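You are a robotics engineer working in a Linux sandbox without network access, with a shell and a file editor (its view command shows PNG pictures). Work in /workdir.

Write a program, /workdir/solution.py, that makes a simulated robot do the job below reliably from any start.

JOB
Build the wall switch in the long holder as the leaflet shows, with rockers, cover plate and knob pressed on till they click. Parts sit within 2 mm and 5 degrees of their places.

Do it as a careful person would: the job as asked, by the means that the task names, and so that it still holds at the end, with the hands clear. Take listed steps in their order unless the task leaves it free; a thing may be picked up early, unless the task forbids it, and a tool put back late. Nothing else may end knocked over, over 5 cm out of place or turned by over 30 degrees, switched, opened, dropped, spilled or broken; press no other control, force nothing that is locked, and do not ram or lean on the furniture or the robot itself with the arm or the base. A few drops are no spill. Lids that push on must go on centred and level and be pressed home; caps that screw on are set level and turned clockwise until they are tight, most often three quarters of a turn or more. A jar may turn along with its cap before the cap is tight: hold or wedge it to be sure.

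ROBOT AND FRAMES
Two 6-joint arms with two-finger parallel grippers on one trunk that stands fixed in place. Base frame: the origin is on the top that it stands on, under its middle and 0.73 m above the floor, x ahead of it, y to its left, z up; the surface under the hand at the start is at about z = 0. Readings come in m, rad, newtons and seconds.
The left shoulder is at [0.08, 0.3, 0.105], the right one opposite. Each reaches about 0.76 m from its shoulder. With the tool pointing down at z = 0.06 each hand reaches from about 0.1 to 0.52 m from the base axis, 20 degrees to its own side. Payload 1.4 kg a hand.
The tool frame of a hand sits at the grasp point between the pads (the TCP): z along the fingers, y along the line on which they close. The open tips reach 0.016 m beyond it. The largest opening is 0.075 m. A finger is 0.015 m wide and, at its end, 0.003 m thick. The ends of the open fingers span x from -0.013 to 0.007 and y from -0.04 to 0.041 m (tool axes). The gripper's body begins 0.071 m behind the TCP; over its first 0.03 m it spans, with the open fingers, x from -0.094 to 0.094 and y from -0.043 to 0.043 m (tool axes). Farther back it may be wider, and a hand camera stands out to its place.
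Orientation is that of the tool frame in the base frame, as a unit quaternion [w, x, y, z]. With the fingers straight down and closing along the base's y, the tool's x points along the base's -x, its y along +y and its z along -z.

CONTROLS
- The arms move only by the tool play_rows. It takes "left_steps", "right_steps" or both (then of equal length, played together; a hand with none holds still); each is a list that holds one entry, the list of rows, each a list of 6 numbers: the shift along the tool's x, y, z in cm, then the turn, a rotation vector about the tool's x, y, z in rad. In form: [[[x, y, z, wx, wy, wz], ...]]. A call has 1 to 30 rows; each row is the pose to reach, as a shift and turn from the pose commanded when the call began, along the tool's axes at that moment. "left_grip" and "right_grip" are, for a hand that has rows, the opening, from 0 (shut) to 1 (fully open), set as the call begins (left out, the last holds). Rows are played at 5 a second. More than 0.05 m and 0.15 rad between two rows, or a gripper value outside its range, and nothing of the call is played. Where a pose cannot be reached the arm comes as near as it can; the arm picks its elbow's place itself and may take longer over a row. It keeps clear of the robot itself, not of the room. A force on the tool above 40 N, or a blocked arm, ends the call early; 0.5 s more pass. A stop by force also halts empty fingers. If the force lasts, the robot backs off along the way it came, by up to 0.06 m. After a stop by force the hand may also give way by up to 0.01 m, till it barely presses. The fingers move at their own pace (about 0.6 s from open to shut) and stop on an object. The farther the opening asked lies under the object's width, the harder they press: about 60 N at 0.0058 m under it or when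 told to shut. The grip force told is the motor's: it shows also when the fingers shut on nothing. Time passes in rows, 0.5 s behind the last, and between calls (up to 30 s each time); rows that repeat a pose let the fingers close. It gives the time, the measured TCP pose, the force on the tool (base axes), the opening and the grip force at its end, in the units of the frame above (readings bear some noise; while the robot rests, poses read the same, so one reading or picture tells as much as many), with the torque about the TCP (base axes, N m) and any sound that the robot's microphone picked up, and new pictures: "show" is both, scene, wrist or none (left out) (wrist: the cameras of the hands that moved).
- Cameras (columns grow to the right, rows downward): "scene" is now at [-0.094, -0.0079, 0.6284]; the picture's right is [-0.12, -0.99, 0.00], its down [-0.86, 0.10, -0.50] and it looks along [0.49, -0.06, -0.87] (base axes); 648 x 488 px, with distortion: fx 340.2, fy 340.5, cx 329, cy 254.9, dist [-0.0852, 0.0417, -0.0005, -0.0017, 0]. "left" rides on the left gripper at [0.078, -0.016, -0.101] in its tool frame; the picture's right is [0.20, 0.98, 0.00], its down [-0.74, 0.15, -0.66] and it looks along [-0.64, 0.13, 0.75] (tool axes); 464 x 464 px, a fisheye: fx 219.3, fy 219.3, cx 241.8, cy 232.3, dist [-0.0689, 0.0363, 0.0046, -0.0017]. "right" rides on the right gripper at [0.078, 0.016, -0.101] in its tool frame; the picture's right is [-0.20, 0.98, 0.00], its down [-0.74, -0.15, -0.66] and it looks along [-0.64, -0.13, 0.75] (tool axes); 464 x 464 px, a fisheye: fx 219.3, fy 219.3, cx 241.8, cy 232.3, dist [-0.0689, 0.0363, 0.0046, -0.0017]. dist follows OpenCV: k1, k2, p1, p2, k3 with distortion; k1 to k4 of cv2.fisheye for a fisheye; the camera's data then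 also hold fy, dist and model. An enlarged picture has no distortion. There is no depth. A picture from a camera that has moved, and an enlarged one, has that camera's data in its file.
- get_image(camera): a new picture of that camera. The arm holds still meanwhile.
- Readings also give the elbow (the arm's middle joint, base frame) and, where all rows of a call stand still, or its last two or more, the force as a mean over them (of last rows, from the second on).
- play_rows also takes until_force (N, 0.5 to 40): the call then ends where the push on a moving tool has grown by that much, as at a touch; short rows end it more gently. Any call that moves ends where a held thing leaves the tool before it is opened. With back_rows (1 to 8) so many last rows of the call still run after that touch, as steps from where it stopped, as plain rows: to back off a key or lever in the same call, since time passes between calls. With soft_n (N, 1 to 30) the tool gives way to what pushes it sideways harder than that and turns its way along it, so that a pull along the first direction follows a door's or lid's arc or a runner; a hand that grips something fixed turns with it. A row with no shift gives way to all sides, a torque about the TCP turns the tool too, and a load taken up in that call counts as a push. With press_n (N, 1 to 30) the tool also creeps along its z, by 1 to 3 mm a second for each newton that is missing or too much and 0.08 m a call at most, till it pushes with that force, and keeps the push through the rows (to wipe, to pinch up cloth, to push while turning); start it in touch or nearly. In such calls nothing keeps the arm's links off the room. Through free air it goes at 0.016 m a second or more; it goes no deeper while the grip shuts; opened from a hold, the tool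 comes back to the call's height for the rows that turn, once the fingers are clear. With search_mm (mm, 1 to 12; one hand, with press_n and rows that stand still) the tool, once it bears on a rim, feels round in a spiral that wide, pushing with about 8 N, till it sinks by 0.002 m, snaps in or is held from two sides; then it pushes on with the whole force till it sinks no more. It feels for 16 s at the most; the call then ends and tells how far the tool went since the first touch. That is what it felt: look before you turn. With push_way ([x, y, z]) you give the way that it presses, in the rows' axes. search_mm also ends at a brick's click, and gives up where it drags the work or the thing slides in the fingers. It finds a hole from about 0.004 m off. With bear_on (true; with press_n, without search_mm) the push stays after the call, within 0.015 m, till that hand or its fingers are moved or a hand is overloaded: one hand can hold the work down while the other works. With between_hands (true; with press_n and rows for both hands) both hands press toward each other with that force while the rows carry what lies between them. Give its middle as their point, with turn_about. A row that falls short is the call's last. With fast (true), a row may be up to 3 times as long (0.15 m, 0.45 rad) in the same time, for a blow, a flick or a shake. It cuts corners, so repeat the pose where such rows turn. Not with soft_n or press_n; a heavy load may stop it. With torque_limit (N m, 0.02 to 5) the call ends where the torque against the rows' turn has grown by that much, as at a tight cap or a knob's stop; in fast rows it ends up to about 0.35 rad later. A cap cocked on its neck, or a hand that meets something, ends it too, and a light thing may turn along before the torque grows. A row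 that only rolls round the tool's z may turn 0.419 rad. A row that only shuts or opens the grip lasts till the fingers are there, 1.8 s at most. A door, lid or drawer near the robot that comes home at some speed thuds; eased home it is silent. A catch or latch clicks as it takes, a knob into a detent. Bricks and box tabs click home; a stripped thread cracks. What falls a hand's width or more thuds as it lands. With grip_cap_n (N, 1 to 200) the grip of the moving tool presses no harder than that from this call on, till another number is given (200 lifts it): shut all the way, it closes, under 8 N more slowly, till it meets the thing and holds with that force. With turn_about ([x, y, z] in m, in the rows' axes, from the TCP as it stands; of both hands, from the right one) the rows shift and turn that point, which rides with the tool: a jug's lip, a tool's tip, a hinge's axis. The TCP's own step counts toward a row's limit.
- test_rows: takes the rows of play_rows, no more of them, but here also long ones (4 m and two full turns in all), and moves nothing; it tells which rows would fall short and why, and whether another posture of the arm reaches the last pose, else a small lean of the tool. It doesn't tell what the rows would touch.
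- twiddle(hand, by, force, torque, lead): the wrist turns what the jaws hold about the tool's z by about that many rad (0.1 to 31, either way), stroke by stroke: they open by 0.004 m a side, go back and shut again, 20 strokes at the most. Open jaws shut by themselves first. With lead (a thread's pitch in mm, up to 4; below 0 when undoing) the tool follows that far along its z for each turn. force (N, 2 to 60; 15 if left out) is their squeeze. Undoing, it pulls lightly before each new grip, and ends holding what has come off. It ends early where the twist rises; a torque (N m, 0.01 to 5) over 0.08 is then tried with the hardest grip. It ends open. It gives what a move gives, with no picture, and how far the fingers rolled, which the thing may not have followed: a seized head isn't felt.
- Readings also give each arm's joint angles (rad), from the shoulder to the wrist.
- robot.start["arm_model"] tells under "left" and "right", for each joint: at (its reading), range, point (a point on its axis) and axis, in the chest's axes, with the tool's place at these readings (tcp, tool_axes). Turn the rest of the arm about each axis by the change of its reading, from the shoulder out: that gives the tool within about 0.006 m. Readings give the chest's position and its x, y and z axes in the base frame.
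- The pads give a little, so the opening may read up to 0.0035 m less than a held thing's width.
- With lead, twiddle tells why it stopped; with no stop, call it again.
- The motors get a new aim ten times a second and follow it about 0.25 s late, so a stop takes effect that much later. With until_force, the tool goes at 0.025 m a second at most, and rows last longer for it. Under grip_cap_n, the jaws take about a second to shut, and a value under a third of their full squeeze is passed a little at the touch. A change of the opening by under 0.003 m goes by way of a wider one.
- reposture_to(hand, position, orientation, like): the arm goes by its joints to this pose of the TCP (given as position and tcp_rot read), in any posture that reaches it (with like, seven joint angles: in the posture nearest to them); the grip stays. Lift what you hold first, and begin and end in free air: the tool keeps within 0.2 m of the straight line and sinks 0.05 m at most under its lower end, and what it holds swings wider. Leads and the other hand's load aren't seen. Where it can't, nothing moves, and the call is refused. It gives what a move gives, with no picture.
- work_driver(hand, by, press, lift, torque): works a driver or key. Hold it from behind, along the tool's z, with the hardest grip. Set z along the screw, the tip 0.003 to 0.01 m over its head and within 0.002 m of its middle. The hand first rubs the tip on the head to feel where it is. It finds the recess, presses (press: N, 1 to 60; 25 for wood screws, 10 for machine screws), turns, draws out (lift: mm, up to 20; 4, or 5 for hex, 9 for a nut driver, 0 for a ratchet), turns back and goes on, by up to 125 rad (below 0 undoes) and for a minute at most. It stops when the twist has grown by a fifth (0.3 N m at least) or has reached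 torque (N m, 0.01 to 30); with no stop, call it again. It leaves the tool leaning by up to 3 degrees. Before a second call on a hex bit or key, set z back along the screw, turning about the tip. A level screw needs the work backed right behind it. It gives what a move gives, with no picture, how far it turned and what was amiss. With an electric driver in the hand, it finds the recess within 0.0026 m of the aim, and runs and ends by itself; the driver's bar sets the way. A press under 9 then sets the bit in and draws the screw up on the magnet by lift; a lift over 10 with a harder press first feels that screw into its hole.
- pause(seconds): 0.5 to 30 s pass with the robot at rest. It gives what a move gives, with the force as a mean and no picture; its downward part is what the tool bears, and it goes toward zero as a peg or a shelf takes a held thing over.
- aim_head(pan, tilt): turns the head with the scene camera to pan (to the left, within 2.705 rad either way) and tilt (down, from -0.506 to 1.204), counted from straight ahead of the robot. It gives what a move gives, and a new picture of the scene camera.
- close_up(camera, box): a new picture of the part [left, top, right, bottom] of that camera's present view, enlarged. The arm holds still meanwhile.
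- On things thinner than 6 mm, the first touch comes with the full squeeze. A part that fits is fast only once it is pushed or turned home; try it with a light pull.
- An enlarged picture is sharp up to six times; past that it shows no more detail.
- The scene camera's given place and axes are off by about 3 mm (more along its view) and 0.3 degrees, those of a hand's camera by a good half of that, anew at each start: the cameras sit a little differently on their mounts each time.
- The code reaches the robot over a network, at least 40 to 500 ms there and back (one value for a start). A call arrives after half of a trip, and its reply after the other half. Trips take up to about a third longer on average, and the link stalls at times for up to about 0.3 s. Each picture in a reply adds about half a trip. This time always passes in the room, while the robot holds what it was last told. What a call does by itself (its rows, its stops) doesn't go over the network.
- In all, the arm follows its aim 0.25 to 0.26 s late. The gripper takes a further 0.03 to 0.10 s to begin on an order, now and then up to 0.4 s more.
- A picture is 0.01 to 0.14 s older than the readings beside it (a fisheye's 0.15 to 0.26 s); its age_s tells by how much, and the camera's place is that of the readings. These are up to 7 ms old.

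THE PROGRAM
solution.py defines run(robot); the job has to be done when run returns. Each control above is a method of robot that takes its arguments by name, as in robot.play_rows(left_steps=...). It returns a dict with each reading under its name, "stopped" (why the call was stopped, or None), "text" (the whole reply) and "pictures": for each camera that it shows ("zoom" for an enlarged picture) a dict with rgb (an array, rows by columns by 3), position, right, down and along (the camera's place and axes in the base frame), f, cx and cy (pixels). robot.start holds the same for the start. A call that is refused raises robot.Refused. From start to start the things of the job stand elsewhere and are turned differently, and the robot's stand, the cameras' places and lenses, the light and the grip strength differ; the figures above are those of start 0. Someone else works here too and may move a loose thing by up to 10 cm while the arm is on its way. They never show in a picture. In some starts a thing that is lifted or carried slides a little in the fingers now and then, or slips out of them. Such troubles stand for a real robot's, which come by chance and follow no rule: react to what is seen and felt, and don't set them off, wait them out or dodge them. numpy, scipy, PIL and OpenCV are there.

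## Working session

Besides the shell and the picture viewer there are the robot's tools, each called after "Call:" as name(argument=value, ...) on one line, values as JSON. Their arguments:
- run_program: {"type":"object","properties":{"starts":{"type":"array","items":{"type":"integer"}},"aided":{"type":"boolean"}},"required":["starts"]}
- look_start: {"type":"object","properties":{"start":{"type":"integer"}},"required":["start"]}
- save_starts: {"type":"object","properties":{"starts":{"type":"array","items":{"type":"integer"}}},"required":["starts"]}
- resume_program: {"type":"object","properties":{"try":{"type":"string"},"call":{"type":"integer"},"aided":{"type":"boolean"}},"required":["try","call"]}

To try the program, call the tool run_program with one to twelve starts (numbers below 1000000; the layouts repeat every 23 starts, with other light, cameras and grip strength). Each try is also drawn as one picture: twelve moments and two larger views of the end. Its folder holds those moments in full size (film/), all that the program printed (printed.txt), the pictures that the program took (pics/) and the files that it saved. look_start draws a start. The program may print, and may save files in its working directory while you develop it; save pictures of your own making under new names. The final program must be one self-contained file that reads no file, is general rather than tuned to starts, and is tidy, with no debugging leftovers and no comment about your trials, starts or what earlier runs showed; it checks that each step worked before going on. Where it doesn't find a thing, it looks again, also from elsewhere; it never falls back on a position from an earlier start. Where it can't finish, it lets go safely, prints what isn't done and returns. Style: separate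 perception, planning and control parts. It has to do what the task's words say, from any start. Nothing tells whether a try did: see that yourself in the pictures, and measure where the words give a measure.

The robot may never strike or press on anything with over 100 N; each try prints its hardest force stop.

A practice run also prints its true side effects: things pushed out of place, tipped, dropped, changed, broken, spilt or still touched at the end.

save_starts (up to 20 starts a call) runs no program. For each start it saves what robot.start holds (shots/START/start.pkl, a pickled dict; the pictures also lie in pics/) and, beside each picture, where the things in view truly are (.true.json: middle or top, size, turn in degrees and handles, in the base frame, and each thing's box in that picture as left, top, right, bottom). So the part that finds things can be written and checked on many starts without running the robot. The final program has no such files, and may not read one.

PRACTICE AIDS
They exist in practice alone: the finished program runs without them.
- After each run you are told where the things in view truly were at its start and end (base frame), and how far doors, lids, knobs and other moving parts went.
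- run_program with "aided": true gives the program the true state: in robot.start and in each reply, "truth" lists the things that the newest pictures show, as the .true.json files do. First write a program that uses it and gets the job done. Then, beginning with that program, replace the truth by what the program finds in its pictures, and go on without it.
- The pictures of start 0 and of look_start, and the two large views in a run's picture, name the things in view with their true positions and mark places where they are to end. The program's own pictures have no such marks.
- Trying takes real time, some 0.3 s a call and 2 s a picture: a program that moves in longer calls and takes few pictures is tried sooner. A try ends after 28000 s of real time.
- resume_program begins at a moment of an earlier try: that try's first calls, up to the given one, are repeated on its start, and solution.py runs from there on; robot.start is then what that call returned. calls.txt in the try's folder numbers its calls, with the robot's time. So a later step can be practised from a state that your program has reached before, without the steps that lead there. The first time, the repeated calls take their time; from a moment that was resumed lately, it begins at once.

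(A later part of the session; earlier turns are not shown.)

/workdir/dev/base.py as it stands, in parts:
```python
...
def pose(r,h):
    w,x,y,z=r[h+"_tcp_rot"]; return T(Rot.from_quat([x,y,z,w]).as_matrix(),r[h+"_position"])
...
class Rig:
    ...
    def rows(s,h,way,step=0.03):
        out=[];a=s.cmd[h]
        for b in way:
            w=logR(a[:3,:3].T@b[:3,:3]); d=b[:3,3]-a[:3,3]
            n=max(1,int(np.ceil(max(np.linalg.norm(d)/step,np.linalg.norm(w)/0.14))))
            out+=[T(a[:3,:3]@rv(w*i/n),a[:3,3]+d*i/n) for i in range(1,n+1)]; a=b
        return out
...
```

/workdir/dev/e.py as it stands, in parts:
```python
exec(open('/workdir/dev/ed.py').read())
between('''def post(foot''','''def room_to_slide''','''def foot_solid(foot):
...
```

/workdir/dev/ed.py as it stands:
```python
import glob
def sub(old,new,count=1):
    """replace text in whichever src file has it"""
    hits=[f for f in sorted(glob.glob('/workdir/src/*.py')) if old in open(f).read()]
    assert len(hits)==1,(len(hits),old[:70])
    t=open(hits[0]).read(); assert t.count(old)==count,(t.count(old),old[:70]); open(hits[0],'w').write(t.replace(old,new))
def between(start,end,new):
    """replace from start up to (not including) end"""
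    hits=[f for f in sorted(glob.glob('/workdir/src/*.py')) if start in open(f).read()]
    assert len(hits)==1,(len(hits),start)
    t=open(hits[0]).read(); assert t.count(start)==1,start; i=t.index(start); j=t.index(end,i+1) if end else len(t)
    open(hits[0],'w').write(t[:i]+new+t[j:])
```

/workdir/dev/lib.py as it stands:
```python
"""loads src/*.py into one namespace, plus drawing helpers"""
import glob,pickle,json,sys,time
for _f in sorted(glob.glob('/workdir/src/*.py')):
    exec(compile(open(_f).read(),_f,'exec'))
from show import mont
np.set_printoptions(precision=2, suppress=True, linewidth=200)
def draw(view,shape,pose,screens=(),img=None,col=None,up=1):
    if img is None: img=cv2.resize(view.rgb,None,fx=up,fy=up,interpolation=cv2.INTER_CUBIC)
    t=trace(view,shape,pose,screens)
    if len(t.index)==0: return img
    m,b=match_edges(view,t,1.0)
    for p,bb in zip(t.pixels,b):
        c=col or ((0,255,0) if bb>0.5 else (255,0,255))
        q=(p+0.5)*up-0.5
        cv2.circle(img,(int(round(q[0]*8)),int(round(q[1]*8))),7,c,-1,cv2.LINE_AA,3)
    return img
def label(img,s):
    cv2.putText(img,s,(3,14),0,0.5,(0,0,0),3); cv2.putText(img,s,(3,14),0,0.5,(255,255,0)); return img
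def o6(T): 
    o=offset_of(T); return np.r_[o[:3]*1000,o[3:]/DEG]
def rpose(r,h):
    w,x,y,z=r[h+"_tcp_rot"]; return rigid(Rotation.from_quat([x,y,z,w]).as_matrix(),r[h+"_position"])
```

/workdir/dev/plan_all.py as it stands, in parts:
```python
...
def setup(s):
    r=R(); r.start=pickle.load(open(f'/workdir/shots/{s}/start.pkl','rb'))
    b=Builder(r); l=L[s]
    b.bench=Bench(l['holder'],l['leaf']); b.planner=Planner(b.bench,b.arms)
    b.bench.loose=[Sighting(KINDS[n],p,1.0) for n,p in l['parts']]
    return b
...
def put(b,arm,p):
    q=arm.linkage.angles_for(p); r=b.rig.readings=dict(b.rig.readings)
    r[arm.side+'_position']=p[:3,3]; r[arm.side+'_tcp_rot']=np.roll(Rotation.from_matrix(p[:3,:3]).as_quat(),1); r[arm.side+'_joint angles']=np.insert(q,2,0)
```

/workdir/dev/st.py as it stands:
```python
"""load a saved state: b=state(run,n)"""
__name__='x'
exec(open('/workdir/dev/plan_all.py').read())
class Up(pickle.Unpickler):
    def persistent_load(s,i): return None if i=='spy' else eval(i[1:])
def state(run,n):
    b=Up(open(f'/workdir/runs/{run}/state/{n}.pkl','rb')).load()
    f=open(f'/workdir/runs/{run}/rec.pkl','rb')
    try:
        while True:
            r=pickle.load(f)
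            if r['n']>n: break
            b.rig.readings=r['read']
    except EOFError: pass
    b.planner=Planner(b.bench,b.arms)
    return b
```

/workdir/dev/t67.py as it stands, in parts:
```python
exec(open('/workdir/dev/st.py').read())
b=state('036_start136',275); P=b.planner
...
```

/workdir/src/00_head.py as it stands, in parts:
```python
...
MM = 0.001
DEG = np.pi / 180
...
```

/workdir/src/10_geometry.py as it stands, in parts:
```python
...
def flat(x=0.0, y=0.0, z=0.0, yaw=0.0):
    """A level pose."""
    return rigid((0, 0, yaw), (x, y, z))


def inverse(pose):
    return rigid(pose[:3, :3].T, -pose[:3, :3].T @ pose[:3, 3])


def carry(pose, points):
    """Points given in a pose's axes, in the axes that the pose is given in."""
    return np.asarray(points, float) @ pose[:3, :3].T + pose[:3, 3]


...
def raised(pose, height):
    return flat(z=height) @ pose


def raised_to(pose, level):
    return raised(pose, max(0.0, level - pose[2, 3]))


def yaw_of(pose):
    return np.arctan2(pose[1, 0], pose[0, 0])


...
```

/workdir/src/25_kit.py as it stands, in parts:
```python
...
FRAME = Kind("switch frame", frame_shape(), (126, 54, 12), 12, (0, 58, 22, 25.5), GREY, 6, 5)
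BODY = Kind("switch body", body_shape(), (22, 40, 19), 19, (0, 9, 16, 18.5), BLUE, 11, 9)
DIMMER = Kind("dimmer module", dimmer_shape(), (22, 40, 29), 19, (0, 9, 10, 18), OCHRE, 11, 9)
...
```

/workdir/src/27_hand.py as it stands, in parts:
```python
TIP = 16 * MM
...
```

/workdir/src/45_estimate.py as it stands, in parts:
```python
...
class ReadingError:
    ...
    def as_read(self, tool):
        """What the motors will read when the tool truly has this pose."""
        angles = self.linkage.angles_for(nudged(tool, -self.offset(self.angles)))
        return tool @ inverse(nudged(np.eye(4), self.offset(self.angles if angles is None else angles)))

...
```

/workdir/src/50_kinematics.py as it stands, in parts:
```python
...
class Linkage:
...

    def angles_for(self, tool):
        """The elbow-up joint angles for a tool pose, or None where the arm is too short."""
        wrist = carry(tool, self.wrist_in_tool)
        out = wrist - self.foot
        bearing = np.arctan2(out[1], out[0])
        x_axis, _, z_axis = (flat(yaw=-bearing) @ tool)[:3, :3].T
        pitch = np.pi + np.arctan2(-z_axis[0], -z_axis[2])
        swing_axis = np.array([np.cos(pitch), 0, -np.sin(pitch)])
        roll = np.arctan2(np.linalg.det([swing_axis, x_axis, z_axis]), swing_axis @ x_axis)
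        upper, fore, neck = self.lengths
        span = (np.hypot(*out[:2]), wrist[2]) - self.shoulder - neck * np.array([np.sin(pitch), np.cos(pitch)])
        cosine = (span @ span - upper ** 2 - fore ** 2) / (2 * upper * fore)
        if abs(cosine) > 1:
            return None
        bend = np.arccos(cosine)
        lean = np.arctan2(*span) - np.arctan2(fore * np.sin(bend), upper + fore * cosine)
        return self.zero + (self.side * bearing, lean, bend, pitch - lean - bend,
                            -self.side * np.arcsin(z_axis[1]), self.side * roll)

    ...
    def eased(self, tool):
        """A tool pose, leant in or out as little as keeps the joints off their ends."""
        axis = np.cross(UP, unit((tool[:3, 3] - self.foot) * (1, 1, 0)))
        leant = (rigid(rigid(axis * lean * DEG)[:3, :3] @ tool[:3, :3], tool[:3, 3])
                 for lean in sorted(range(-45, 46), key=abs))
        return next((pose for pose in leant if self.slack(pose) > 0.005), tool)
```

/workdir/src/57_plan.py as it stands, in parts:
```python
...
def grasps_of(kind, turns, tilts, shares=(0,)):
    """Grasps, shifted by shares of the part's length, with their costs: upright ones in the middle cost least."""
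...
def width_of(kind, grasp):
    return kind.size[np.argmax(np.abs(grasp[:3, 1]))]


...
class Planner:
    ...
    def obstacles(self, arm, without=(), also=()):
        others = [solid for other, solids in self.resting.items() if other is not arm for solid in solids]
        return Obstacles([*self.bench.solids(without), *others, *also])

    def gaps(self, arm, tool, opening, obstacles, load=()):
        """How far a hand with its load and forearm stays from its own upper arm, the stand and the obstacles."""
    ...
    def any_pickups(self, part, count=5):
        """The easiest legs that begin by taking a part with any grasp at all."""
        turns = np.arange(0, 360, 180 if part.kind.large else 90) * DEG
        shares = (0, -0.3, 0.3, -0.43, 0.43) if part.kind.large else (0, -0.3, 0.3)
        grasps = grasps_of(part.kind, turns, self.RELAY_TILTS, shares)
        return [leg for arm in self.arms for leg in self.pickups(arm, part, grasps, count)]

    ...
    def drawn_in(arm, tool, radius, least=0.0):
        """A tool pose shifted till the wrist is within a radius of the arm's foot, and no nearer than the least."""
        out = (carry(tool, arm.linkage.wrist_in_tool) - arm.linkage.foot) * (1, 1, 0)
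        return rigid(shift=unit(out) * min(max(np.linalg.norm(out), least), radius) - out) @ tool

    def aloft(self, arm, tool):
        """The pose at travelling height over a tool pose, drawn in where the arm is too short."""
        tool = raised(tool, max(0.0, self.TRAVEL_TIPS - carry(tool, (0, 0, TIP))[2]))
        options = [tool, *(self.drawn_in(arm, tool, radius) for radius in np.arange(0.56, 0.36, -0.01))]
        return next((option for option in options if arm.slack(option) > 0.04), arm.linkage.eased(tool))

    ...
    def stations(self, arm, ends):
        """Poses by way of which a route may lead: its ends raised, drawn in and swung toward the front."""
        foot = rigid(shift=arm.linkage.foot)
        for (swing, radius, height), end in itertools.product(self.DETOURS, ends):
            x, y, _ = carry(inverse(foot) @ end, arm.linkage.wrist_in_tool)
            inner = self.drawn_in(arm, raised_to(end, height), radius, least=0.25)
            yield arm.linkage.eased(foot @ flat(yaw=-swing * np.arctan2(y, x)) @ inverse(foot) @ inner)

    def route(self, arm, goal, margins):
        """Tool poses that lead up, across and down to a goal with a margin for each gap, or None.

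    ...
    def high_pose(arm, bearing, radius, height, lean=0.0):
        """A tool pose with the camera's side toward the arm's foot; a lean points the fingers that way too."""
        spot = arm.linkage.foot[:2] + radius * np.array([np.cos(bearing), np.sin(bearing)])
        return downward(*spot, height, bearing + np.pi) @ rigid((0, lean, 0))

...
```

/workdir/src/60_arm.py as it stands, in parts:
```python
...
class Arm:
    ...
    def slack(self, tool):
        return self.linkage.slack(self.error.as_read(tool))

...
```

View /workdir/dev/m.png

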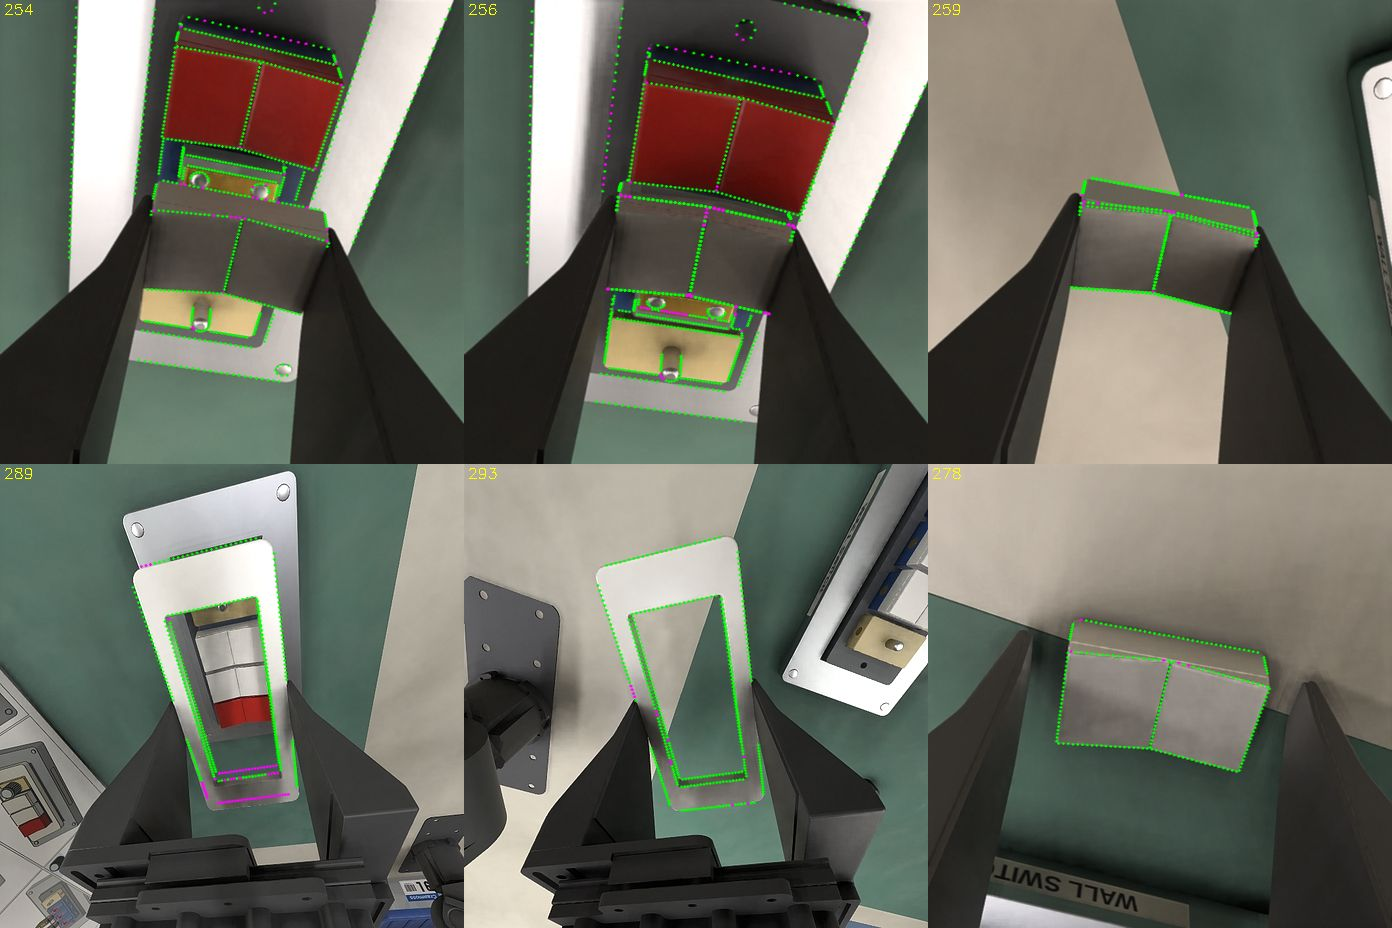

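```bash
cd /workdir && export OMP_NUM_THREADS=1 OPENBLAS_NUM_THREADS=1 && ls runs/038_start150/state | sort -n | head -4 && cat > dev/t68.py <<'EOF'
exec(open('/workdir/dev/st.py').read())
import time
b=state('038_start150',38); P=b.planner; arm=b.arms[1]
print(arm.linkage.limits.T, o6(arm.tool).round())
part=[p for p in b.bench.loose if p.kind is FRAME][0]; g=part.failed_grasps[0][1]
put(b,arm,P.high_pose(arm,-30*DEG,0.27,0.15)); put(b,b.arms[0],P.rest_poses[b.arms[0]])
goal=P.aloft(arm,part.pose@g)
for m in P.MARGINS[:3]:
    t=time.time(); r=P.route(arm,goal,m); print(m,r and len(r),round(time.time()-t,1), r and max(p[2,3] for p in r))
    if m[0]>.015:
        for p in r or []:
            q=arm.linkage.eased(arm.error.as_read(p)); print((p[:3,3]*1000).round(),arm.linkage.angles_for(p).round(2),arm.linkage.angles_for(q).round(2),round(arm.linkage.slack(q),3))
EOF
python dev/t68.py
```

```text
7.pkl
38.pkl
54.pkl
77.pkl
[[-2.58 -1.54  0.03 -1.54  0.03 -2.06]
 [ 3.02  2.06  3.05  1.54  3.11  2.06]] [ 255. -111.  110.  -71.  165.    2.]
[0.02 0.02 0.01] 37 12.1 0.22
[ 296. -436.  149.] [-0.53  0.16  1.56  1.41  1.55 -0.04] [-0.52  0.16  1.55  1.43  1.57  0.  ] 0.107
[ 274. -422.  149.] [-0.53  0.06  1.67  1.4   1.55 -0.04] [-0.52  0.06  1.66  1.42  1.57  0.  ] 0.119
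[ 251. -409.  149.] [-0.53 -0.04  1.77  1.4   1.55 -0.04] [-0.52 -0.04  1.76  1.42  1.57  0.  ] 0.12
[ 228. -396.  149.] [-0.53 -0.14  1.86  1.41  1.55 -0.04] [-0.52 -0.14  1.85  1.43  1.57  0.  ] 0.11
[ 206. -383.  149.] [-0.53 -0.24  1.94  1.43  1.55 -0.04] [-0.52 -0.23  1.93  1.44  1.57  0.  ] 0.091
[ 213. -367.  151.] [-0.4  -0.24  1.93  1.43  1.57 -0.06] [-0.4  -0.24  1.93  1.45  1.58 -0.02] 0.086
[ 219. -349.  154.] [-0.27 -0.25  1.93  1.44  1.58 -0.08] [-0.27 -0.25  1.92  1.45  1.6  -0.03] 0.081
[ 223. -332.  156.] [-0.15 -0.26  1.92  1.44  1.59 -0.09] [-0.14 -0.26  1.92  1.46  1.61 -0.05] 0.076
[ 225. -314.  159.] [-0.02 -0.27  1.92  1.45  1.6  -0.11] [-0.02 -0.27  1.91  1.46  1.62 -0.07] 0.071
[ 225. -296.  161.] [ 0.11 -0.28  1.92  1.45  1.62 -0.13] [ 0.11 -0.28  1.91  1.47  1.63 -0.09] 0.067
[ 223. -278.  164.] [ 0.23 -0.29  1.91  1.46  1.63 -0.15] [ 0.23 -0.29  1.9   1.47  1.65 -0.11] 0.062
[ 219. -261.  166.] [ 0.36 -0.3   1.91  1.46  1.64 -0.17] [ 0.36 -0.3   1.9   1.48  1.66 -0.12] 0.058
[ 214. -244.  169.] [ 0.48 -0.31  1.9   1.47  1.65 -0.18] [ 0.49 -0.31  1.9   1.48  1.67 -0.14] 0.054
[ 206. -228.  171.] [ 0.61 -0.32  1.9   1.47  1.67 -0.2 ] [ 0.61 -0.31  1.89  1.49  1.69 -0.16] 0.05
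[ 197. -213.  174.] [ 0.74 -0.33  1.9   1.47  1.68 -0.22] [ 0.74 -0.32  1.89  1.49  1.7  -0.18] 0.046
[ 187. -198.  177.] [ 0.86 -0.34  1.89  1.48  1.69 -0.24] [ 0.87 -0.33  1.89  1.49  1.71 -0.19] 0.042
[ 175. -186.  179.] [ 0.99 -0.35  1.89  1.48  1.71 -0.25] [ 0.99 -0.34  1.88  1.5   1.72 -0.21] 0.039
[ 162. -174.  182.] [ 1.12 -0.35  1.89  1.49  1.72 -0.27] [ 1.12 -0.35  1.88  1.5   1.74 -0.23] 0.035
[ 147. -164.  184.] [ 1.24 -0.36  1.89  1.49  1.73 -0.29] [ 1.24 -0.36  1.88  1.5   1.75 -0.25] 0.032
[ 132. -156.  187.] [ 1.37 -0.37  1.88  1.49  1.74 -0.31] [ 1.37 -0.37  1.88  1.51  1.76 -0.27] 0.029
[ 116. -149.  189.] [ 1.5  -0.38  1.88  1.5   1.76 -0.32] [ 1.5  -0.38  1.87  1.51  1.78 -0.28] 0.026
[  99. -144.  192.] [ 1.62 -0.39  1.88  1.5   1.77 -0.34] [ 1.62 -0.39  1.87  1.51  1.79 -0.3 ] 0.023
[  82. -141.  194.] [ 1.75 -0.4   1.88  1.5   1.78 -0.36] [ 1.75 -0.4   1.87  1.52  1.8  -0.32] 0.02
[  65. -139.  197.] [ 1.87 -0.41  1.87  1.5   1.79 -0.38] [ 1.87 -0.41  1.87  1.52  1.81 -0.34] 0.017
[  48. -140.  200.] [ 2.   -0.42  1.87  1.51  1.81 -0.4 ] [ 2.   -0.42  1.87  1.52  1.83 -0.36] 0.014
[  31. -142.  202.] [ 2.13 -0.43  1.87  1.51  1.82 -0.41] [ 2.13 -0.43  1.86  1.52  1.84 -0.37] 0.012
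[  14. -147.  205.] [ 2.25 -0.44  1.87  1.51  1.83 -0.43] [ 2.25 -0.44  1.86  1.53  1.85 -0.39] 0.009
[  -2. -153.  207.] [ 2.38 -0.45  1.87  1.51  1.85 -0.45] [ 2.38 -0.45  1.86  1.53  1.86 -0.41] 0.007
[ -18. -160.  210.] [ 2.51 -0.46  1.87  1.52  1.86 -0.47] [ 2.51 -0.47  1.87  1.52  1.89 -0.42] 0.015
[ -32. -169.  212.] [ 2.63 -0.47  1.87  1.52  1.87 -0.48] [ 2.64 -0.48  1.87  1.52  1.9  -0.44] 0.012
[ -46. -180.  215.] [ 2.76 -0.48  1.87  1.52  1.88 -0.5 ] [ 2.76 -0.49  1.87  1.53  1.91 -0.46] 0.01
[ -58. -192.  217.] [ 2.88 -0.49  1.86  1.52  1.9  -0.52] [ 2.89 -0.5   1.87  1.53  1.93 -0.47] 0.008
[ -69. -206.  220.] [ 3.01 -0.5   1.86  1.53  1.91 -0.54] [-2.56 -0.86  2.26  1.45  2.71  0.16] 0.022
[ -67. -206.  180.] [ 2.95 -0.43  1.98  1.48  1.84 -0.59] [ 2.95 -0.43  1.97  1.49  1.86 -0.55] 0.041
[ -57. -209.  140.] [ 2.89 -0.37  2.1   1.43  1.77 -0.65] [ 2.89 -0.37  2.09  1.45  1.79 -0.61] 0.09
[ -40. -215.  101.] [ 2.83 -0.3   2.23  1.37  1.71 -0.7 ] [ 2.83 -0.3   2.23  1.39  1.73 -0.67] 0.149
[ -40. -215.  101.] [ 2.83 -0.3   2.23  1.37  1.71 -0.7 ] [ 2.83 -0.3   2.23  1.39  1.73 -0.67] 0.149
[0.01 0.01 0.01] 36 13.8 0.22
[0.01 0.01 0.01] 35 3.1 0.15
```

```bash
cd /workdir && export OMP_NUM_THREADS=1 OPENBLAS_NUM_THREADS=1 && python - <<'EOF'
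exec(open('dev/ed.py').read())
sub('''    def angles_for(self, tool):
        """The elbow-up joint angles for a tool pose, or None where the arm is too short."""
        wrist = carry(tool, self.wrist_in_tool)
        out = wrist - self.foot
        bearing = np.arctan2(out[1], out[0])
''','''    def bearing(self, tool):
        """The direction from the foot to the wrist."""
        x, y, _ = carry(tool, self.wrist_in_tool) - self.foot
        return np.arctan2(y, x)

    def angles_for(self, tool):
        """The elbow-up joint angles for a tool pose, or None where the arm is too short."""
        wrist, bearing = carry(tool, self.wrist_in_tool), self.bearing(tool)
        out = wrist - self.foot
''')
sub('''        """A tool pose, leant in or out as little as keeps the joints off their ends."""''',
    '''        """A tool pose, leant in or out as little as keeps the joints off their ends; the foot may not swing round."""''')
sub('''        return next((pose for pose in leant if self.slack(pose) > 0.005), tool)''',
    '''        pose = next((pose for pose in leant if self.slack(pose) > 0.005), tool)
        return pose if abs(self.bearing(pose) - self.bearing(tool)) < 0.5 else tool''')
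sub('''            x, y, _ = carry(inverse(foot) @ end, arm.linkage.wrist_in_tool)
            inner = self.drawn_in(arm, raised_to(end, height), radius, least=0.25)
            yield arm.linkage.eased(foot @ flat(yaw=-swing * np.arctan2(y, x)) @ inverse(foot) @ inner)
''','''            inner = self.drawn_in(arm, raised_to(end, height), radius, least=0.25)
            station = arm.linkage.eased(foot @ flat(yaw=-swing * arm.linkage.bearing(end)) @ inverse(foot) @ inner)
            if arm.linkage.slack(station) > -0.05:
                yield station
''')
EOF
python dev/t68.py | tail -9; (python dev/plan_all.py 0 2 4 8 12 > /tmp/a.txt 2>&1 & python dev/plan_all.py 1 3 5 9 21 > /tmp/b.txt 2>&1; wait); cat /tmp/a.txt /tmp/b.txt | cut -c1-250;
```

```text
[ -46. -180.  215.] [ 2.76 -0.48  1.87  1.52  1.88 -0.5 ] [ 2.76 -0.49  1.87  1.53  1.91 -0.46] 0.01
[ -58. -192.  217.] [ 2.88 -0.49  1.86  1.52  1.9  -0.52] [ 2.89 -0.5   1.87  1.53  1.93 -0.47] 0.008
[ -69. -206.  220.] [ 3.01 -0.5   1.86  1.53  1.91 -0.54] [ 3.01 -0.5   1.86  1.54  1.93 -0.5 ] -0.004
[ -67. -206.  180.] [ 2.95 -0.43  1.98  1.48  1.84 -0.59] [ 2.95 -0.43  1.97  1.49  1.86 -0.55] 0.041
[ -57. -209.  140.] [ 2.89 -0.37  2.1   1.43  1.77 -0.65] [ 2.89 -0.37  2.09  1.45  1.79 -0.61] 0.09
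[ -40. -215.  101.] [ 2.83 -0.3   2.23  1.37  1.71 -0.7 ] [ 2.83 -0.3   2.23  1.39  1.73 -0.67] 0.149
[ -40. -215.  101.] [ 2.83 -0.3   2.23  1.37  1.71 -0.7 ] [ 2.83 -0.3   2.23  1.39  1.73 -0.67] 0.149
[0.01 0.01 0.01] 36 12.3 0.22
[0.01 0.01 0.01] 35 2.9 0.15
0 5s r h body@148,-259 t180 ln-0 o56 c7.7 RELAY[220.   0.  30.] | r rocker@211,-345 t180 ln-0 o56 c3.3
2 12s r module@544,-181 t180 ln-0 o56 c4.9 RELAY[260.  20.   0.] | r slider@169,-280 t180 ln-0 o44 c7.2 RELAY[260.  20.  30.] | r rocker@614,-282 t90 ln32 o39 c8.3 RELAY[280.  20.  60.]
4 8s l h body@36,-170 t-90 ln-0 o31 c11.5 RELAY[ 220.    0. -150.]
8 2s r  frame@109,-72 t0 ln-0 o70 c1.8
12 22s r  frame@9,-191 t0 ln-0 o70 c7.2 RELAY[ 240. -360.  180.] | r h body@605,-208 t86 ln11 o38 c9.3 RELAY[300. -40. 120.] | r module@144,-254 t90 ln-12 o38 c7.5 RELAY[300. -60.  60.] | l slider@128,-72 t-0 ln16 o44 c2.3
1 9s l  frame@176,229 t180 ln-0 o70 c5.6 RELAY[140. -60. -60.] | r rocker@198,-199 t-90 ln-0 o39 c3.5 RELAY[220.   0.   0.]
3 2s 
5 9s r module@432,-145 t180 ln22 o56 c3.1 | l slider@153,270 t-90 ln-22 o29 c6.6 RELAY[220.   0.  90.] | r rocker@369,-195 t180 ln-0 o56 c3.5 RELAY[220.   0.   0.]
9 3s l slider@393,-82 t180 ln22 o44 c2.6 | r slider@432,-246 t180 ln22 o44 c2.6 | l  plate@168,176 t0 ln-0 o75 c1.9
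21 6s NONE contact slider | r rocker@160,-217 t-90 ln-0 o39 c3.9 RELAY[220.   0.   0.]
```

```bash
cd /workdir && export OMP_NUM_THREADS=1 OPENBLAS_NUM_THREADS=1 && cat src/27_hand.py && cat > dev/t69.py <<'EOF'
exec(open('/workdir/dev/st.py').read())
b=setup(21); P=b.planner
part=min(b.bench.loose,key=lambda p:np.linalg.norm(p.pose[:2,3]-(0.131,-0.358))); print(part.kind.name,o6(part.pose))
p0=part.pose.copy()
b.bench.loose=[p for p in b.bench.loose if p.kind not in (FRAME,BODY,DIMMER)]
for dx in (-6,-3,0,3,6):
  row=[]
  for dy in (-6,0,6,12):
    part.pose=flat(dx*MM,dy*MM)@p0
    L_=sorted(P.any_pickups(part),key=cost_of)
    row.append((len(L_),L_ and round(L_[0].cost,1)))
  print(dx,row)
part.pose=p0; arm=b.arms[1]; ob=P.obstacles(arm,[part],[P.FLOOR]); rows=[]
for grasp,cost in grasps_of(part.kind,np.arange(0,360,90)*DEG,np.array(list(itertools.product((0,12,-12,22,-22,32,-32,42),(0,7,-7,13,-13,20,-20,26,-26))))*DEG,(0,-.3,.3)):
    opening=width_of(part.kind,grasp)+9*MM; tool=part.pose@grasp
    tips = carry(grasp, [(0, side * opening / 2, TIP) for side in (-1, 1)])
    sl=min(arm.linkage.slack(tool),arm.linkage.slack(raised(tool,.04)))
    if sl>-0.05 and tips[:,2].min()>0:
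        g=P.gaps(arm,tool,opening,ob)*1000; ga=P.gaps(arm,P.aloft(arm,tool),opening,ob)*1000
        rows.append((min(g[:2].min(),ga.min()),f"t{yaw_of(grasp)/DEG:.0f} ln{np.arcsin(-grasp[2,0])/DEG:.0f} c{np.arcsin(grasp[2,1])/DEG:.0f} slack {sl:.2f} tip {tips[:,2].min()*1000:.1f} {g.round(1)} {ga.round(1)} {arm.linkage.angles_for(tool).round(2)}"))
for r in sorted(rows,reverse=True)[:12]: print(r[1])
EOF
python dev/t69.py; grep -h -A4 "LEG.*slider 13.,-3" runs/0[123]*/log.txt | cut -c1-200 | head -60
```

```text
TIP = 16 * MM
WIDEST = 75 * MM
FINGER_FRONT = 7.3
# Along a finger, in millimetres of the tool's axes: z, x of its slanted back, its thickness.
FINGER_PROFILE = ((16, -5, 2.6), (0, -20, 6.5), (-25, -40, 15), (-43, -60, 24), (-56, -94, 30), (-72, -94, 30))


def finger_sections(opening, side):
    """The four corners of each cross-section of one finger, in the tool's axes."""
    return np.array([[(x, side * (opening / MM / 2 + out), z) for x in (FINGER_FRONT, back) for out in (0, thick)]
                     for z, back, thick in FINGER_PROFILE]) * MM


FINGER_SOLIDS = {side: [Solid(finger_sections(0, side)[rows].reshape(-1, 3)) for rows in ([0, 1], [1, 2, 3], [3, 4, 5])]
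                 for side in (-1, 1)}
PALM = Solid(box_corners((-94, -55, -110), (10, 55, -66)) * MM)


def hand_solids(opening):
    return [PALM] + [solid.moved(flat(y=side * opening / 2))
                     for side, solids in FINGER_SOLIDS.items() for solid in solids]


def between_pads(kind, hold):
    """A part's pose in the tool's axes as the pads leave it: in the middle between them, and square to them."""
    axes = hold[:3, :3].T
    across = unit(hold[1, :2] @ axes[:2]) if kind.round else max([*axes, *-axes], key=lambda axis: axis[1])
    turn = rigid(np.cross(across, (0, 1, 0)))[:3, :3] @ hold[:3, :3]
    return rigid(turn, hold[:3, 3] * (1, 0, 1))


def finger_skin():
    """Points spread over the outside and the edges of a shut finger on the tool's +y side."""
    sections = finger_sections(0, 1)
    levels = np.vstack([np.linspace(low, high, count, endpoint=False)
                        for low, high, count in zip(sections, sections[1:], (4, 4, 5, 3, 1))])
    outside = np.linspace(levels[:, 1], levels[:, 3], 4).reshape(-1, 3)
    return np.vstack([outside, levels[:, 0], levels[:, 2]])


FINGER_SKIN = finger_skin()
PALM_SKIN = np.array(list(itertools.product(np.linspace(-94, 10, 5), np.linspace(-50, 50, 5), (-66, -88, -110)))) * MM
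WRIST_BALLS = balls_of([(-0.044, 0, z) for z in (-0.11, -0.145, -0.18)], 0.038)


def hand_balls(opening, camera, load=()):
    """The hand, its camera and the points of a load as balls in the tool's axes."""
    finger = FINGER_SKIN + (0, opening / 2, 0)
    points = np.vstack([finger, finger * (1, -1, 1), PALM_SKIN, np.reshape(load, (-1, 3))])
    return np.vstack([balls_of(points, 0), WRIST_BALLS, balls_of(camera + (0, 0, -0.014), 0.027)])


def fingers_shape(opening):
    """The fingers' outline as the hand's own camera sees it, in the tool's axes."""
    shape = Shape(0.6)
    front, end = (1, 0, 0), (0, 0, 1)
    for side in (-1, 1):
        def at(x, out, z):
            return x, side * (opening / MM / 2 + out), z
        inner = (0, -side, 0)
        shape.line(at(FINGER_FRONT, 0.5, 16), at(FINGER_FRONT, 2.0, 16), front, end, radius=1.5, weight=4)
        shape.line(at(FINGER_FRONT, 3.13, 14), at(FINGER_FRONT, 5.59, 0), front, (0, side, 0))
        shape.line(at(FINGER_FRONT, 6.46, -8), at(FINGER_FRONT, 11.66, -22), front, (0, side, 0.3), weight=0.5)
        shape.line(at(5, 0.23, 16), at(-3, 0.24, 16), end, inner)
        shape.line(at(-8, 0.24, 13), at(-26, 0.77, -7), (-1, 0, 1), inner, weight=0.5)
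    return shape
switch body [ 175. -441.    0.   -0.   -0. -145.]
-6 [(5, np.float64(0.0)), (5, np.float64(0.0)), (5, np.float64(0.0)), (5, np.float64(0.0))]
-3 [(5, np.float64(0.0)), (5, np.float64(0.0)), (5, np.float64(0.0)), (5, np.float64(0.0))]
0 [(5, np.float64(0.0)), (5, np.float64(0.0)), (5, np.float64(0.0)), (5, np.float64(0.0))]
3 [(5, np.float64(0.0)), (5, np.float64(0.0)), (5, np.float64(0.0)), (5, np.float64(0.0))]
6 [(5, np.float64(0.0)), (5, np.float64(0.0)), (5, np.float64(0.0)), (5, np.float64(0.0))]
t-165 ln28 c-26 slack -0.02 tip 2.2 [96.5 68.9  3.6] [86.6 79.6 80.8] [-0.68  0.27  2.06  1.4   1.99  1.84]
t15 ln-28 c26 slack 0.06 tip 3.6 [94.1 68.2  6.1] [80.5 79.8 79. ] [-0.41  0.42  2.06  1.33  1.83 -1.06]
t-163 ln39 c-20 slack -0.03 tip 5.0 [90.4 68.1  5.5] [83.5 79.2 77.1] [-0.55  0.26  2.1   1.4   2.11  2.02]
t-170 ln20 c-26 slack 0.03 tip 1.6 [96.9 68.   4. ] [89.4 79.6 80. ] [-0.8   0.23  2.07  1.35  1.88  1.72]
t10 ln-20 c26 slack 0.08 tip 2.6 [95.  67.8  5.8] [84.4 79.8 79. ] [-0.51  0.34  2.07  1.3   1.73 -1.16]
t5 ln-11 c26 slack 0.09 tip 1.6 [95.8 67.5  5.5] [87.2 79.4 79.4] [-0.61  0.27  2.08  1.28  1.62 -1.26]
t12 ln-30 c20 slack 0.12 tip 6.0 [89.7 67.3  8.6] [79.2 79.  79.6] [-0.39  0.35  2.12  1.26  1.86 -1.01]
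t-168 ln30 c-20 slack 0.04 tip 4.5 [91.8 67.2  6. ] [85.6 78.6 81.4] [-0.66  0.18  2.13  1.33  2.01  1.88]
t8 ln-21 c20 slack 0.14 tip 5.0 [90.5 67.1  8.4] [82.9 78.8 80. ] [-0.48  0.25  2.14  1.23  1.76 -1.12]
t0 ln-0 c26 slack 0.10 tip 0.3 [96.6 66.9  5.1] [89.  78.  73.9] [-0.75  0.22  2.09  1.28  1.48 -1.38]
t8 ln-31 c13 slack 0.18 tip 8.9 [85.4 66.4 11.7] [76.4 77.  82.3] [-0.35  0.27  2.18  1.19  1.9  -0.94]
t4 ln-11 c20 slack 0.16 tip 4.0 [90.8 66.4  8.1] [85.6 78.1 80.8] [-0.59  0.18  2.15  1.21  1.64 -1.22]
175 325.2 LEG right slider 130,-347 0.77 turn -8 lean -31 open 44 cost 14.2 RELAY [240.   0.   0.] 1.4s
178 335.8   locate [0.84] miss [ 8.3 -4.8 26.6 -0.2 -1.4 -0.9] moved [-1.3  3.   0.5] jump [ 3.3  2.8  2.  -0.7  1.   0. ]
180 338.8   locate [0.94] miss [ 0.3 -0.7  1.9 -0.2 -0.2 -0.3] moved [-0.4  0.1 -0. ] jump [-1.2  0.3  0.8  0.  -0.2  0.2]
182 341.8   locate [0.94] miss [ 0.7 -1.1  1.6 -0.3 -0.1 -0. ] moved [-0.4  0.3  0.2] jump [-0.1  0.1  0.2  0.  -0.   0.1]
184 344.8   locate [0.93] miss [-0.6 -0.8  1.5 -0.2 -0.2 -0.1] moved [ 0.4 -0.1 -0.1] jump [-0.1 -0.1 -0.   0.1 -0.   0. ]
--
190 293.2 LEG right slider 131,-348 0.75 turn 98 lean -21 cant 20 open 29 cost 13.2 RELAY [220.   0.  30.] 3.3s
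191 300.7    #  right hand out of reach, approached as far as the arm can: row 15 (row 15: joint 4 at its end (1 is at the shoulder); short by 0.011 m and 0.035 rad)
192 300.7   locate [0.98] miss [ 2.7 -9.1 75.6 -3.7 10.6 -1. ] moved [-2.5  3.5  0.4] jump [-3.   2.6 -0.2 -0.8 -1.1  0. ]
194 304.2   locate [0.97] miss [ 0.6  2.5 26.3  0.7  0.2  0.2] moved [-0.9 -0.  -0.3] jump [-0.8 -0.5  0.5  0.2 -0.2  0.1]
196 306.8   locate [0.97] miss [-0.5 -2.2  0.7 -0.4  0.6 -0.6] moved [-1.1 -0.2 -0.1] jump [-1.1 -1.   0.4  0.4 -0.3  0.2]
--
199 308.4 LEG right slider 132,-352 0.82 turn 94 lean -11 cant 20 open 29 cost 12.0 RELAY [220.   0.  60.] 3.9s
200 316.9    #  right hand out of reach, approached as far as the arm can: row 16 (row 16: joint 4 at its end (1 is at the shoulder); short by 0.009 m and 0.035 rad)
201 316.9   locate [0.93] miss [-0.9 -5.7 78.6 -1.9  8.3 -0.8] moved [-1.9  2.2  0.5] jump [-1.3  1.5 -0.1 -0.3 -0.5  0.2]
203 320.4   locate [0.98] miss [ 1.7  1.8 26.5  1.3 -0.   0.5] moved [ 0.2  1.2 -0.5] jump [ 0.8  0.4  0.6 -0.2  0.4  0.1]
205 323.1   locate [0.96] miss [ 0.3 -0.   2.1  0.   0.5 -0.3] moved [-1.3  0.3 -0.2] jump [ 0.4 -1.   0.2  0.5  0.2  0.4]
--
191 339.9 LEG right slider 130,-346 0.76 turn 98 lean -21 cant 20 open 29 cost 14.1 RELAY [220.   0.  30.] 7.5s
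192 351.9    #  right hand out of reach, approached as far as the arm can: row 15 (row 15: joint 4 at its end (1 is at the shoulder); short by 0.011 m and 0.035 rad)
193 351.9   locate [0.97] miss [  1.3 -13.4  76.2  -4.5  10.8  -0.7] moved [-2.8  5.1  0.3] jump [-3.4  2.3 -1.4 -0.7 -1.2  0. ]
195 355.5   locate [0.96] miss [-0.2  2.8 26.   1.1  0.6 -0.2] moved [-1.5  0.2 -0.3] jump [-0.3 -0.5  0.5  0.3 -0.   0.4]
197 358.3   locate [0.93] miss [-0.1 -0.5  1.4  0.2  0.7  0.1] moved [-0.7  0.3  0.1] jump [-0.2 -0.9 -0.1  0.4  0.   0.4]
--
360 642.5 LEG right slider 136,-349 0.80 turn 94 lean -11 cant 20 open 29 cost 11.3 RELAY [220.   0.  60.] 3.1s
361 651.8    #  right hand out of reach, approached as far as the arm can: row 23 (row 23: the arm would meet the robot's body; short by 0.004 m and 0.07 rad)
362 653.3 !! SETBACK in fetch : the right arm was stopped: it has no room there []
362 653.3 LEG right slider 136,-349 0.80 turn -86 lean 11 cant -20 open 29 cost 12.7 RELAY [220.   0.   0.] 2.8s
363 661.6    #  right hand out of reach, approached as far as the arm can: row 23 (row 23: joint 4 at its end (1 is at the shoulder); short by 0.006 m and 0.035 rad)
364 661.6   locate [0.79] miss [-9.9 -7.8 81.3 -4.8 19.3 -0.4] moved [-1.7  2.7  0.5] jump [ 2.2  2.7 -2.5 -1.   0.8  0.2]
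366 665.3   locate [0.9] miss [-1.5 -0.3 26.8  0.2  0.4  0.3] moved [ 0.3  0.9 -0.2] jump [ 1.2  2.2 -1.5 -0.6  0.5  0. ]
368 668.1   locate [0.88] miss [-0.3 -0.7  0.9  0.1 -0.1  0.2] moved [ 0.6  0.3 -0. ] jump [-0.   0.4  0.4 -0.  -0.1  0.1]
```

```bash
cd /workdir && ls src dev snap && wc -l src/*.py && cat dev/t69.py && diff -r src snap/s12 
```

```text
dev:
__pycache__
base.py
build.py
calib.py
calib2.py
calibf.py
cl.sh
colours.py
data.py
e.py
ed.py
exp1.py
fitbody.py
hooks.py
layouts.pkl
lg.sh
lib.py
m.png
m2.png
mont.py
ov.py
ov2.py
p_drop.py
p_pole.py
p_probe.py
p_rake.py
p_self.py
p_stance.py
p_tip.py
pa.sh
plan_all.py
pole2.py
rp.py
sd.py
show.py
sim.py
sim.sh
spy.py
st.py
stats.py
t1.py
t10.py
t11.py
t12.py
t2.py
t20.pkl
t20.py
t21.py
t22.py
t23.py
t24.py
t25.py
t26.pkl
t26.py
t27.py
t28.py
t29.py
t3.py
t30.py
t31.py
t4.py
t40.py
t41.py
t42.py
t43.py
t43_1.pkl
t43_2.pkl
t44.py
t45.py
t46.py
t47.py
t48.py
t49.py
t5.py
t50.py
t51.py
t52.py
t53.py
t54.py
t55.py
t56.py
t57.py
t58.py
t59.py
t6.py
t60.py
t61.py
t62.py
t63.py
t64.py
t65.py
t66.py
t67.py
t68.py
t69.py
t7.py
t8.py
t9.py
tum.py
unused.py

snap:
s1
s10
s11
s12
s2
s3
s4
s5
s6
s7
s8
s9

src:
00_head.py
10_geometry.py
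20_shape.py
25_kit.py
27_hand.py
30_view.py
40_detect.py
42_tumbled.py
45_estimate.py
50_kinematics.py
55_steps.py
57_plan.py
60_arm.py
65_scout.py
70_fitter.py
    28 src/00_head.py
   132 src/10_geometry.py
   115 src/20_shape.py
   185 src/25_kit.py
    66 src/27_hand.py
   230 src/30_view.py
   121 src/40_detect.py
   130 src/42_tumbled.py
    67 src/45_estimate.py
    86 src/50_kinematics.py
   133 src/55_steps.py
   429 src/57_plan.py
   240 src/60_arm.py
   103 src/65_scout.py
   425 src/70_fitter.py
  2490 total
exec(open('/workdir/dev/st.py').read())
b=setup(21); P=b.planner
part=min(b.bench.loose,key=lambda p:np.linalg.norm(p.pose[:2,3]-(0.131,-0.358))); print(part.kind.name,o6(part.pose))
p0=part.pose.copy()
b.bench.loose=[p for p in b.bench.loose if p.kind not in (FRAME,BODY,DIMMER)]
for dx in (-6,-3,0,3,6):
  row=[]
  for dy in (-6,0,6,12):
    part.pose=flat(dx*MM,dy*MM)@p0
    L_=sorted(P.any_pickups(part),key=cost_of)
    row.append((len(L_),L_ and round(L_[0].cost,1)))
  print(dx,row)
part.pose=p0; arm=b.arms[1]; ob=P.obstacles(arm,[part],[P.FLOOR]); rows=[]
for grasp,cost in grasps_of(part.kind,np.arange(0,360,90)*DEG,np.array(list(itertools.product((0,12,-12,22,-22,32,-32,42),(0,7,-7,13,-13,20,-20,26,-26))))*DEG,(0,-.3,.3)):
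    opening=width_of(part.kind,grasp)+9*MM; tool=part.pose@grasp
    tips = carry(grasp, [(0, side * opening / 2, TIP) for side in (-1, 1)])
    sl=min(arm.linkage.slack(tool),arm.linkage.slack(raised(tool,.04)))
    if sl>-0.05 and tips[:,2].min()>0:
        g=P.gaps(arm,tool,opening,ob)*1000; ga=P.gaps(arm,P.aloft(arm,tool),opening,ob)*1000
        rows.append((min(g[:2].min(),ga.min()),f"t{yaw_of(grasp)/DEG:.0f} ln{np.arcsin(-grasp[2,0])/DEG:.0f} c{np.arcsin(grasp[2,1])/DEG:.0f} slack {sl:.2f} tip {tips[:,2].min()*1000:.1f} {g.round(1)} {ga.round(1)} {arm.linkage.angles_for(tool).round(2)}"))
for r in sorted(rows,reverse=True)[:12]: print(r[1])
diff -r src/50_kinematics.py snap/s12/50_kinematics.py
49,53d48
<     def bearing(self, tool):
<         """The direction from the foot to the wrist."""
<         x, y, _ = carry(tool, self.wrist_in_tool) - self.foot
<         return np.arctan2(y, x)
< 
56c51
<         wrist, bearing = carry(tool, self.wrist_in_tool), self.bearing(tool)
---
>         wrist = carry(tool, self.wrist_in_tool)
57a53
>         bearing = np.arctan2(out[1], out[0])
81c77
<         """A tool pose, leant in or out as little as keeps the joints off their ends; the foot may not swing round."""
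---
>         """A tool pose, leant in or out as little as keeps the joints off their ends."""
85,86c81
<         pose = next((pose for pose in leant if self.slack(pose) > 0.005), tool)
<         return pose if abs(self.bearing(pose) - self.bearing(tool)) < 0.5 else tool
---
>         return next((pose for pose in leant if self.slack(pose) > 0.005), tool)
diff -r src/57_plan.py snap/s12/57_plan.py
365a366
>             x, y, _ = carry(inverse(foot) @ end, arm.linkage.wrist_in_tool)
367,369c368
<             station = arm.linkage.eased(foot @ flat(yaw=-swing * arm.linkage.bearing(end)) @ inverse(foot) @ inner)
<             if arm.linkage.slack(station) > -0.05:
<                 yield station
---
>             yield arm.linkage.eased(foot @ flat(yaw=-swing * np.arctan2(y, x)) @ inverse(foot) @ inner)
```

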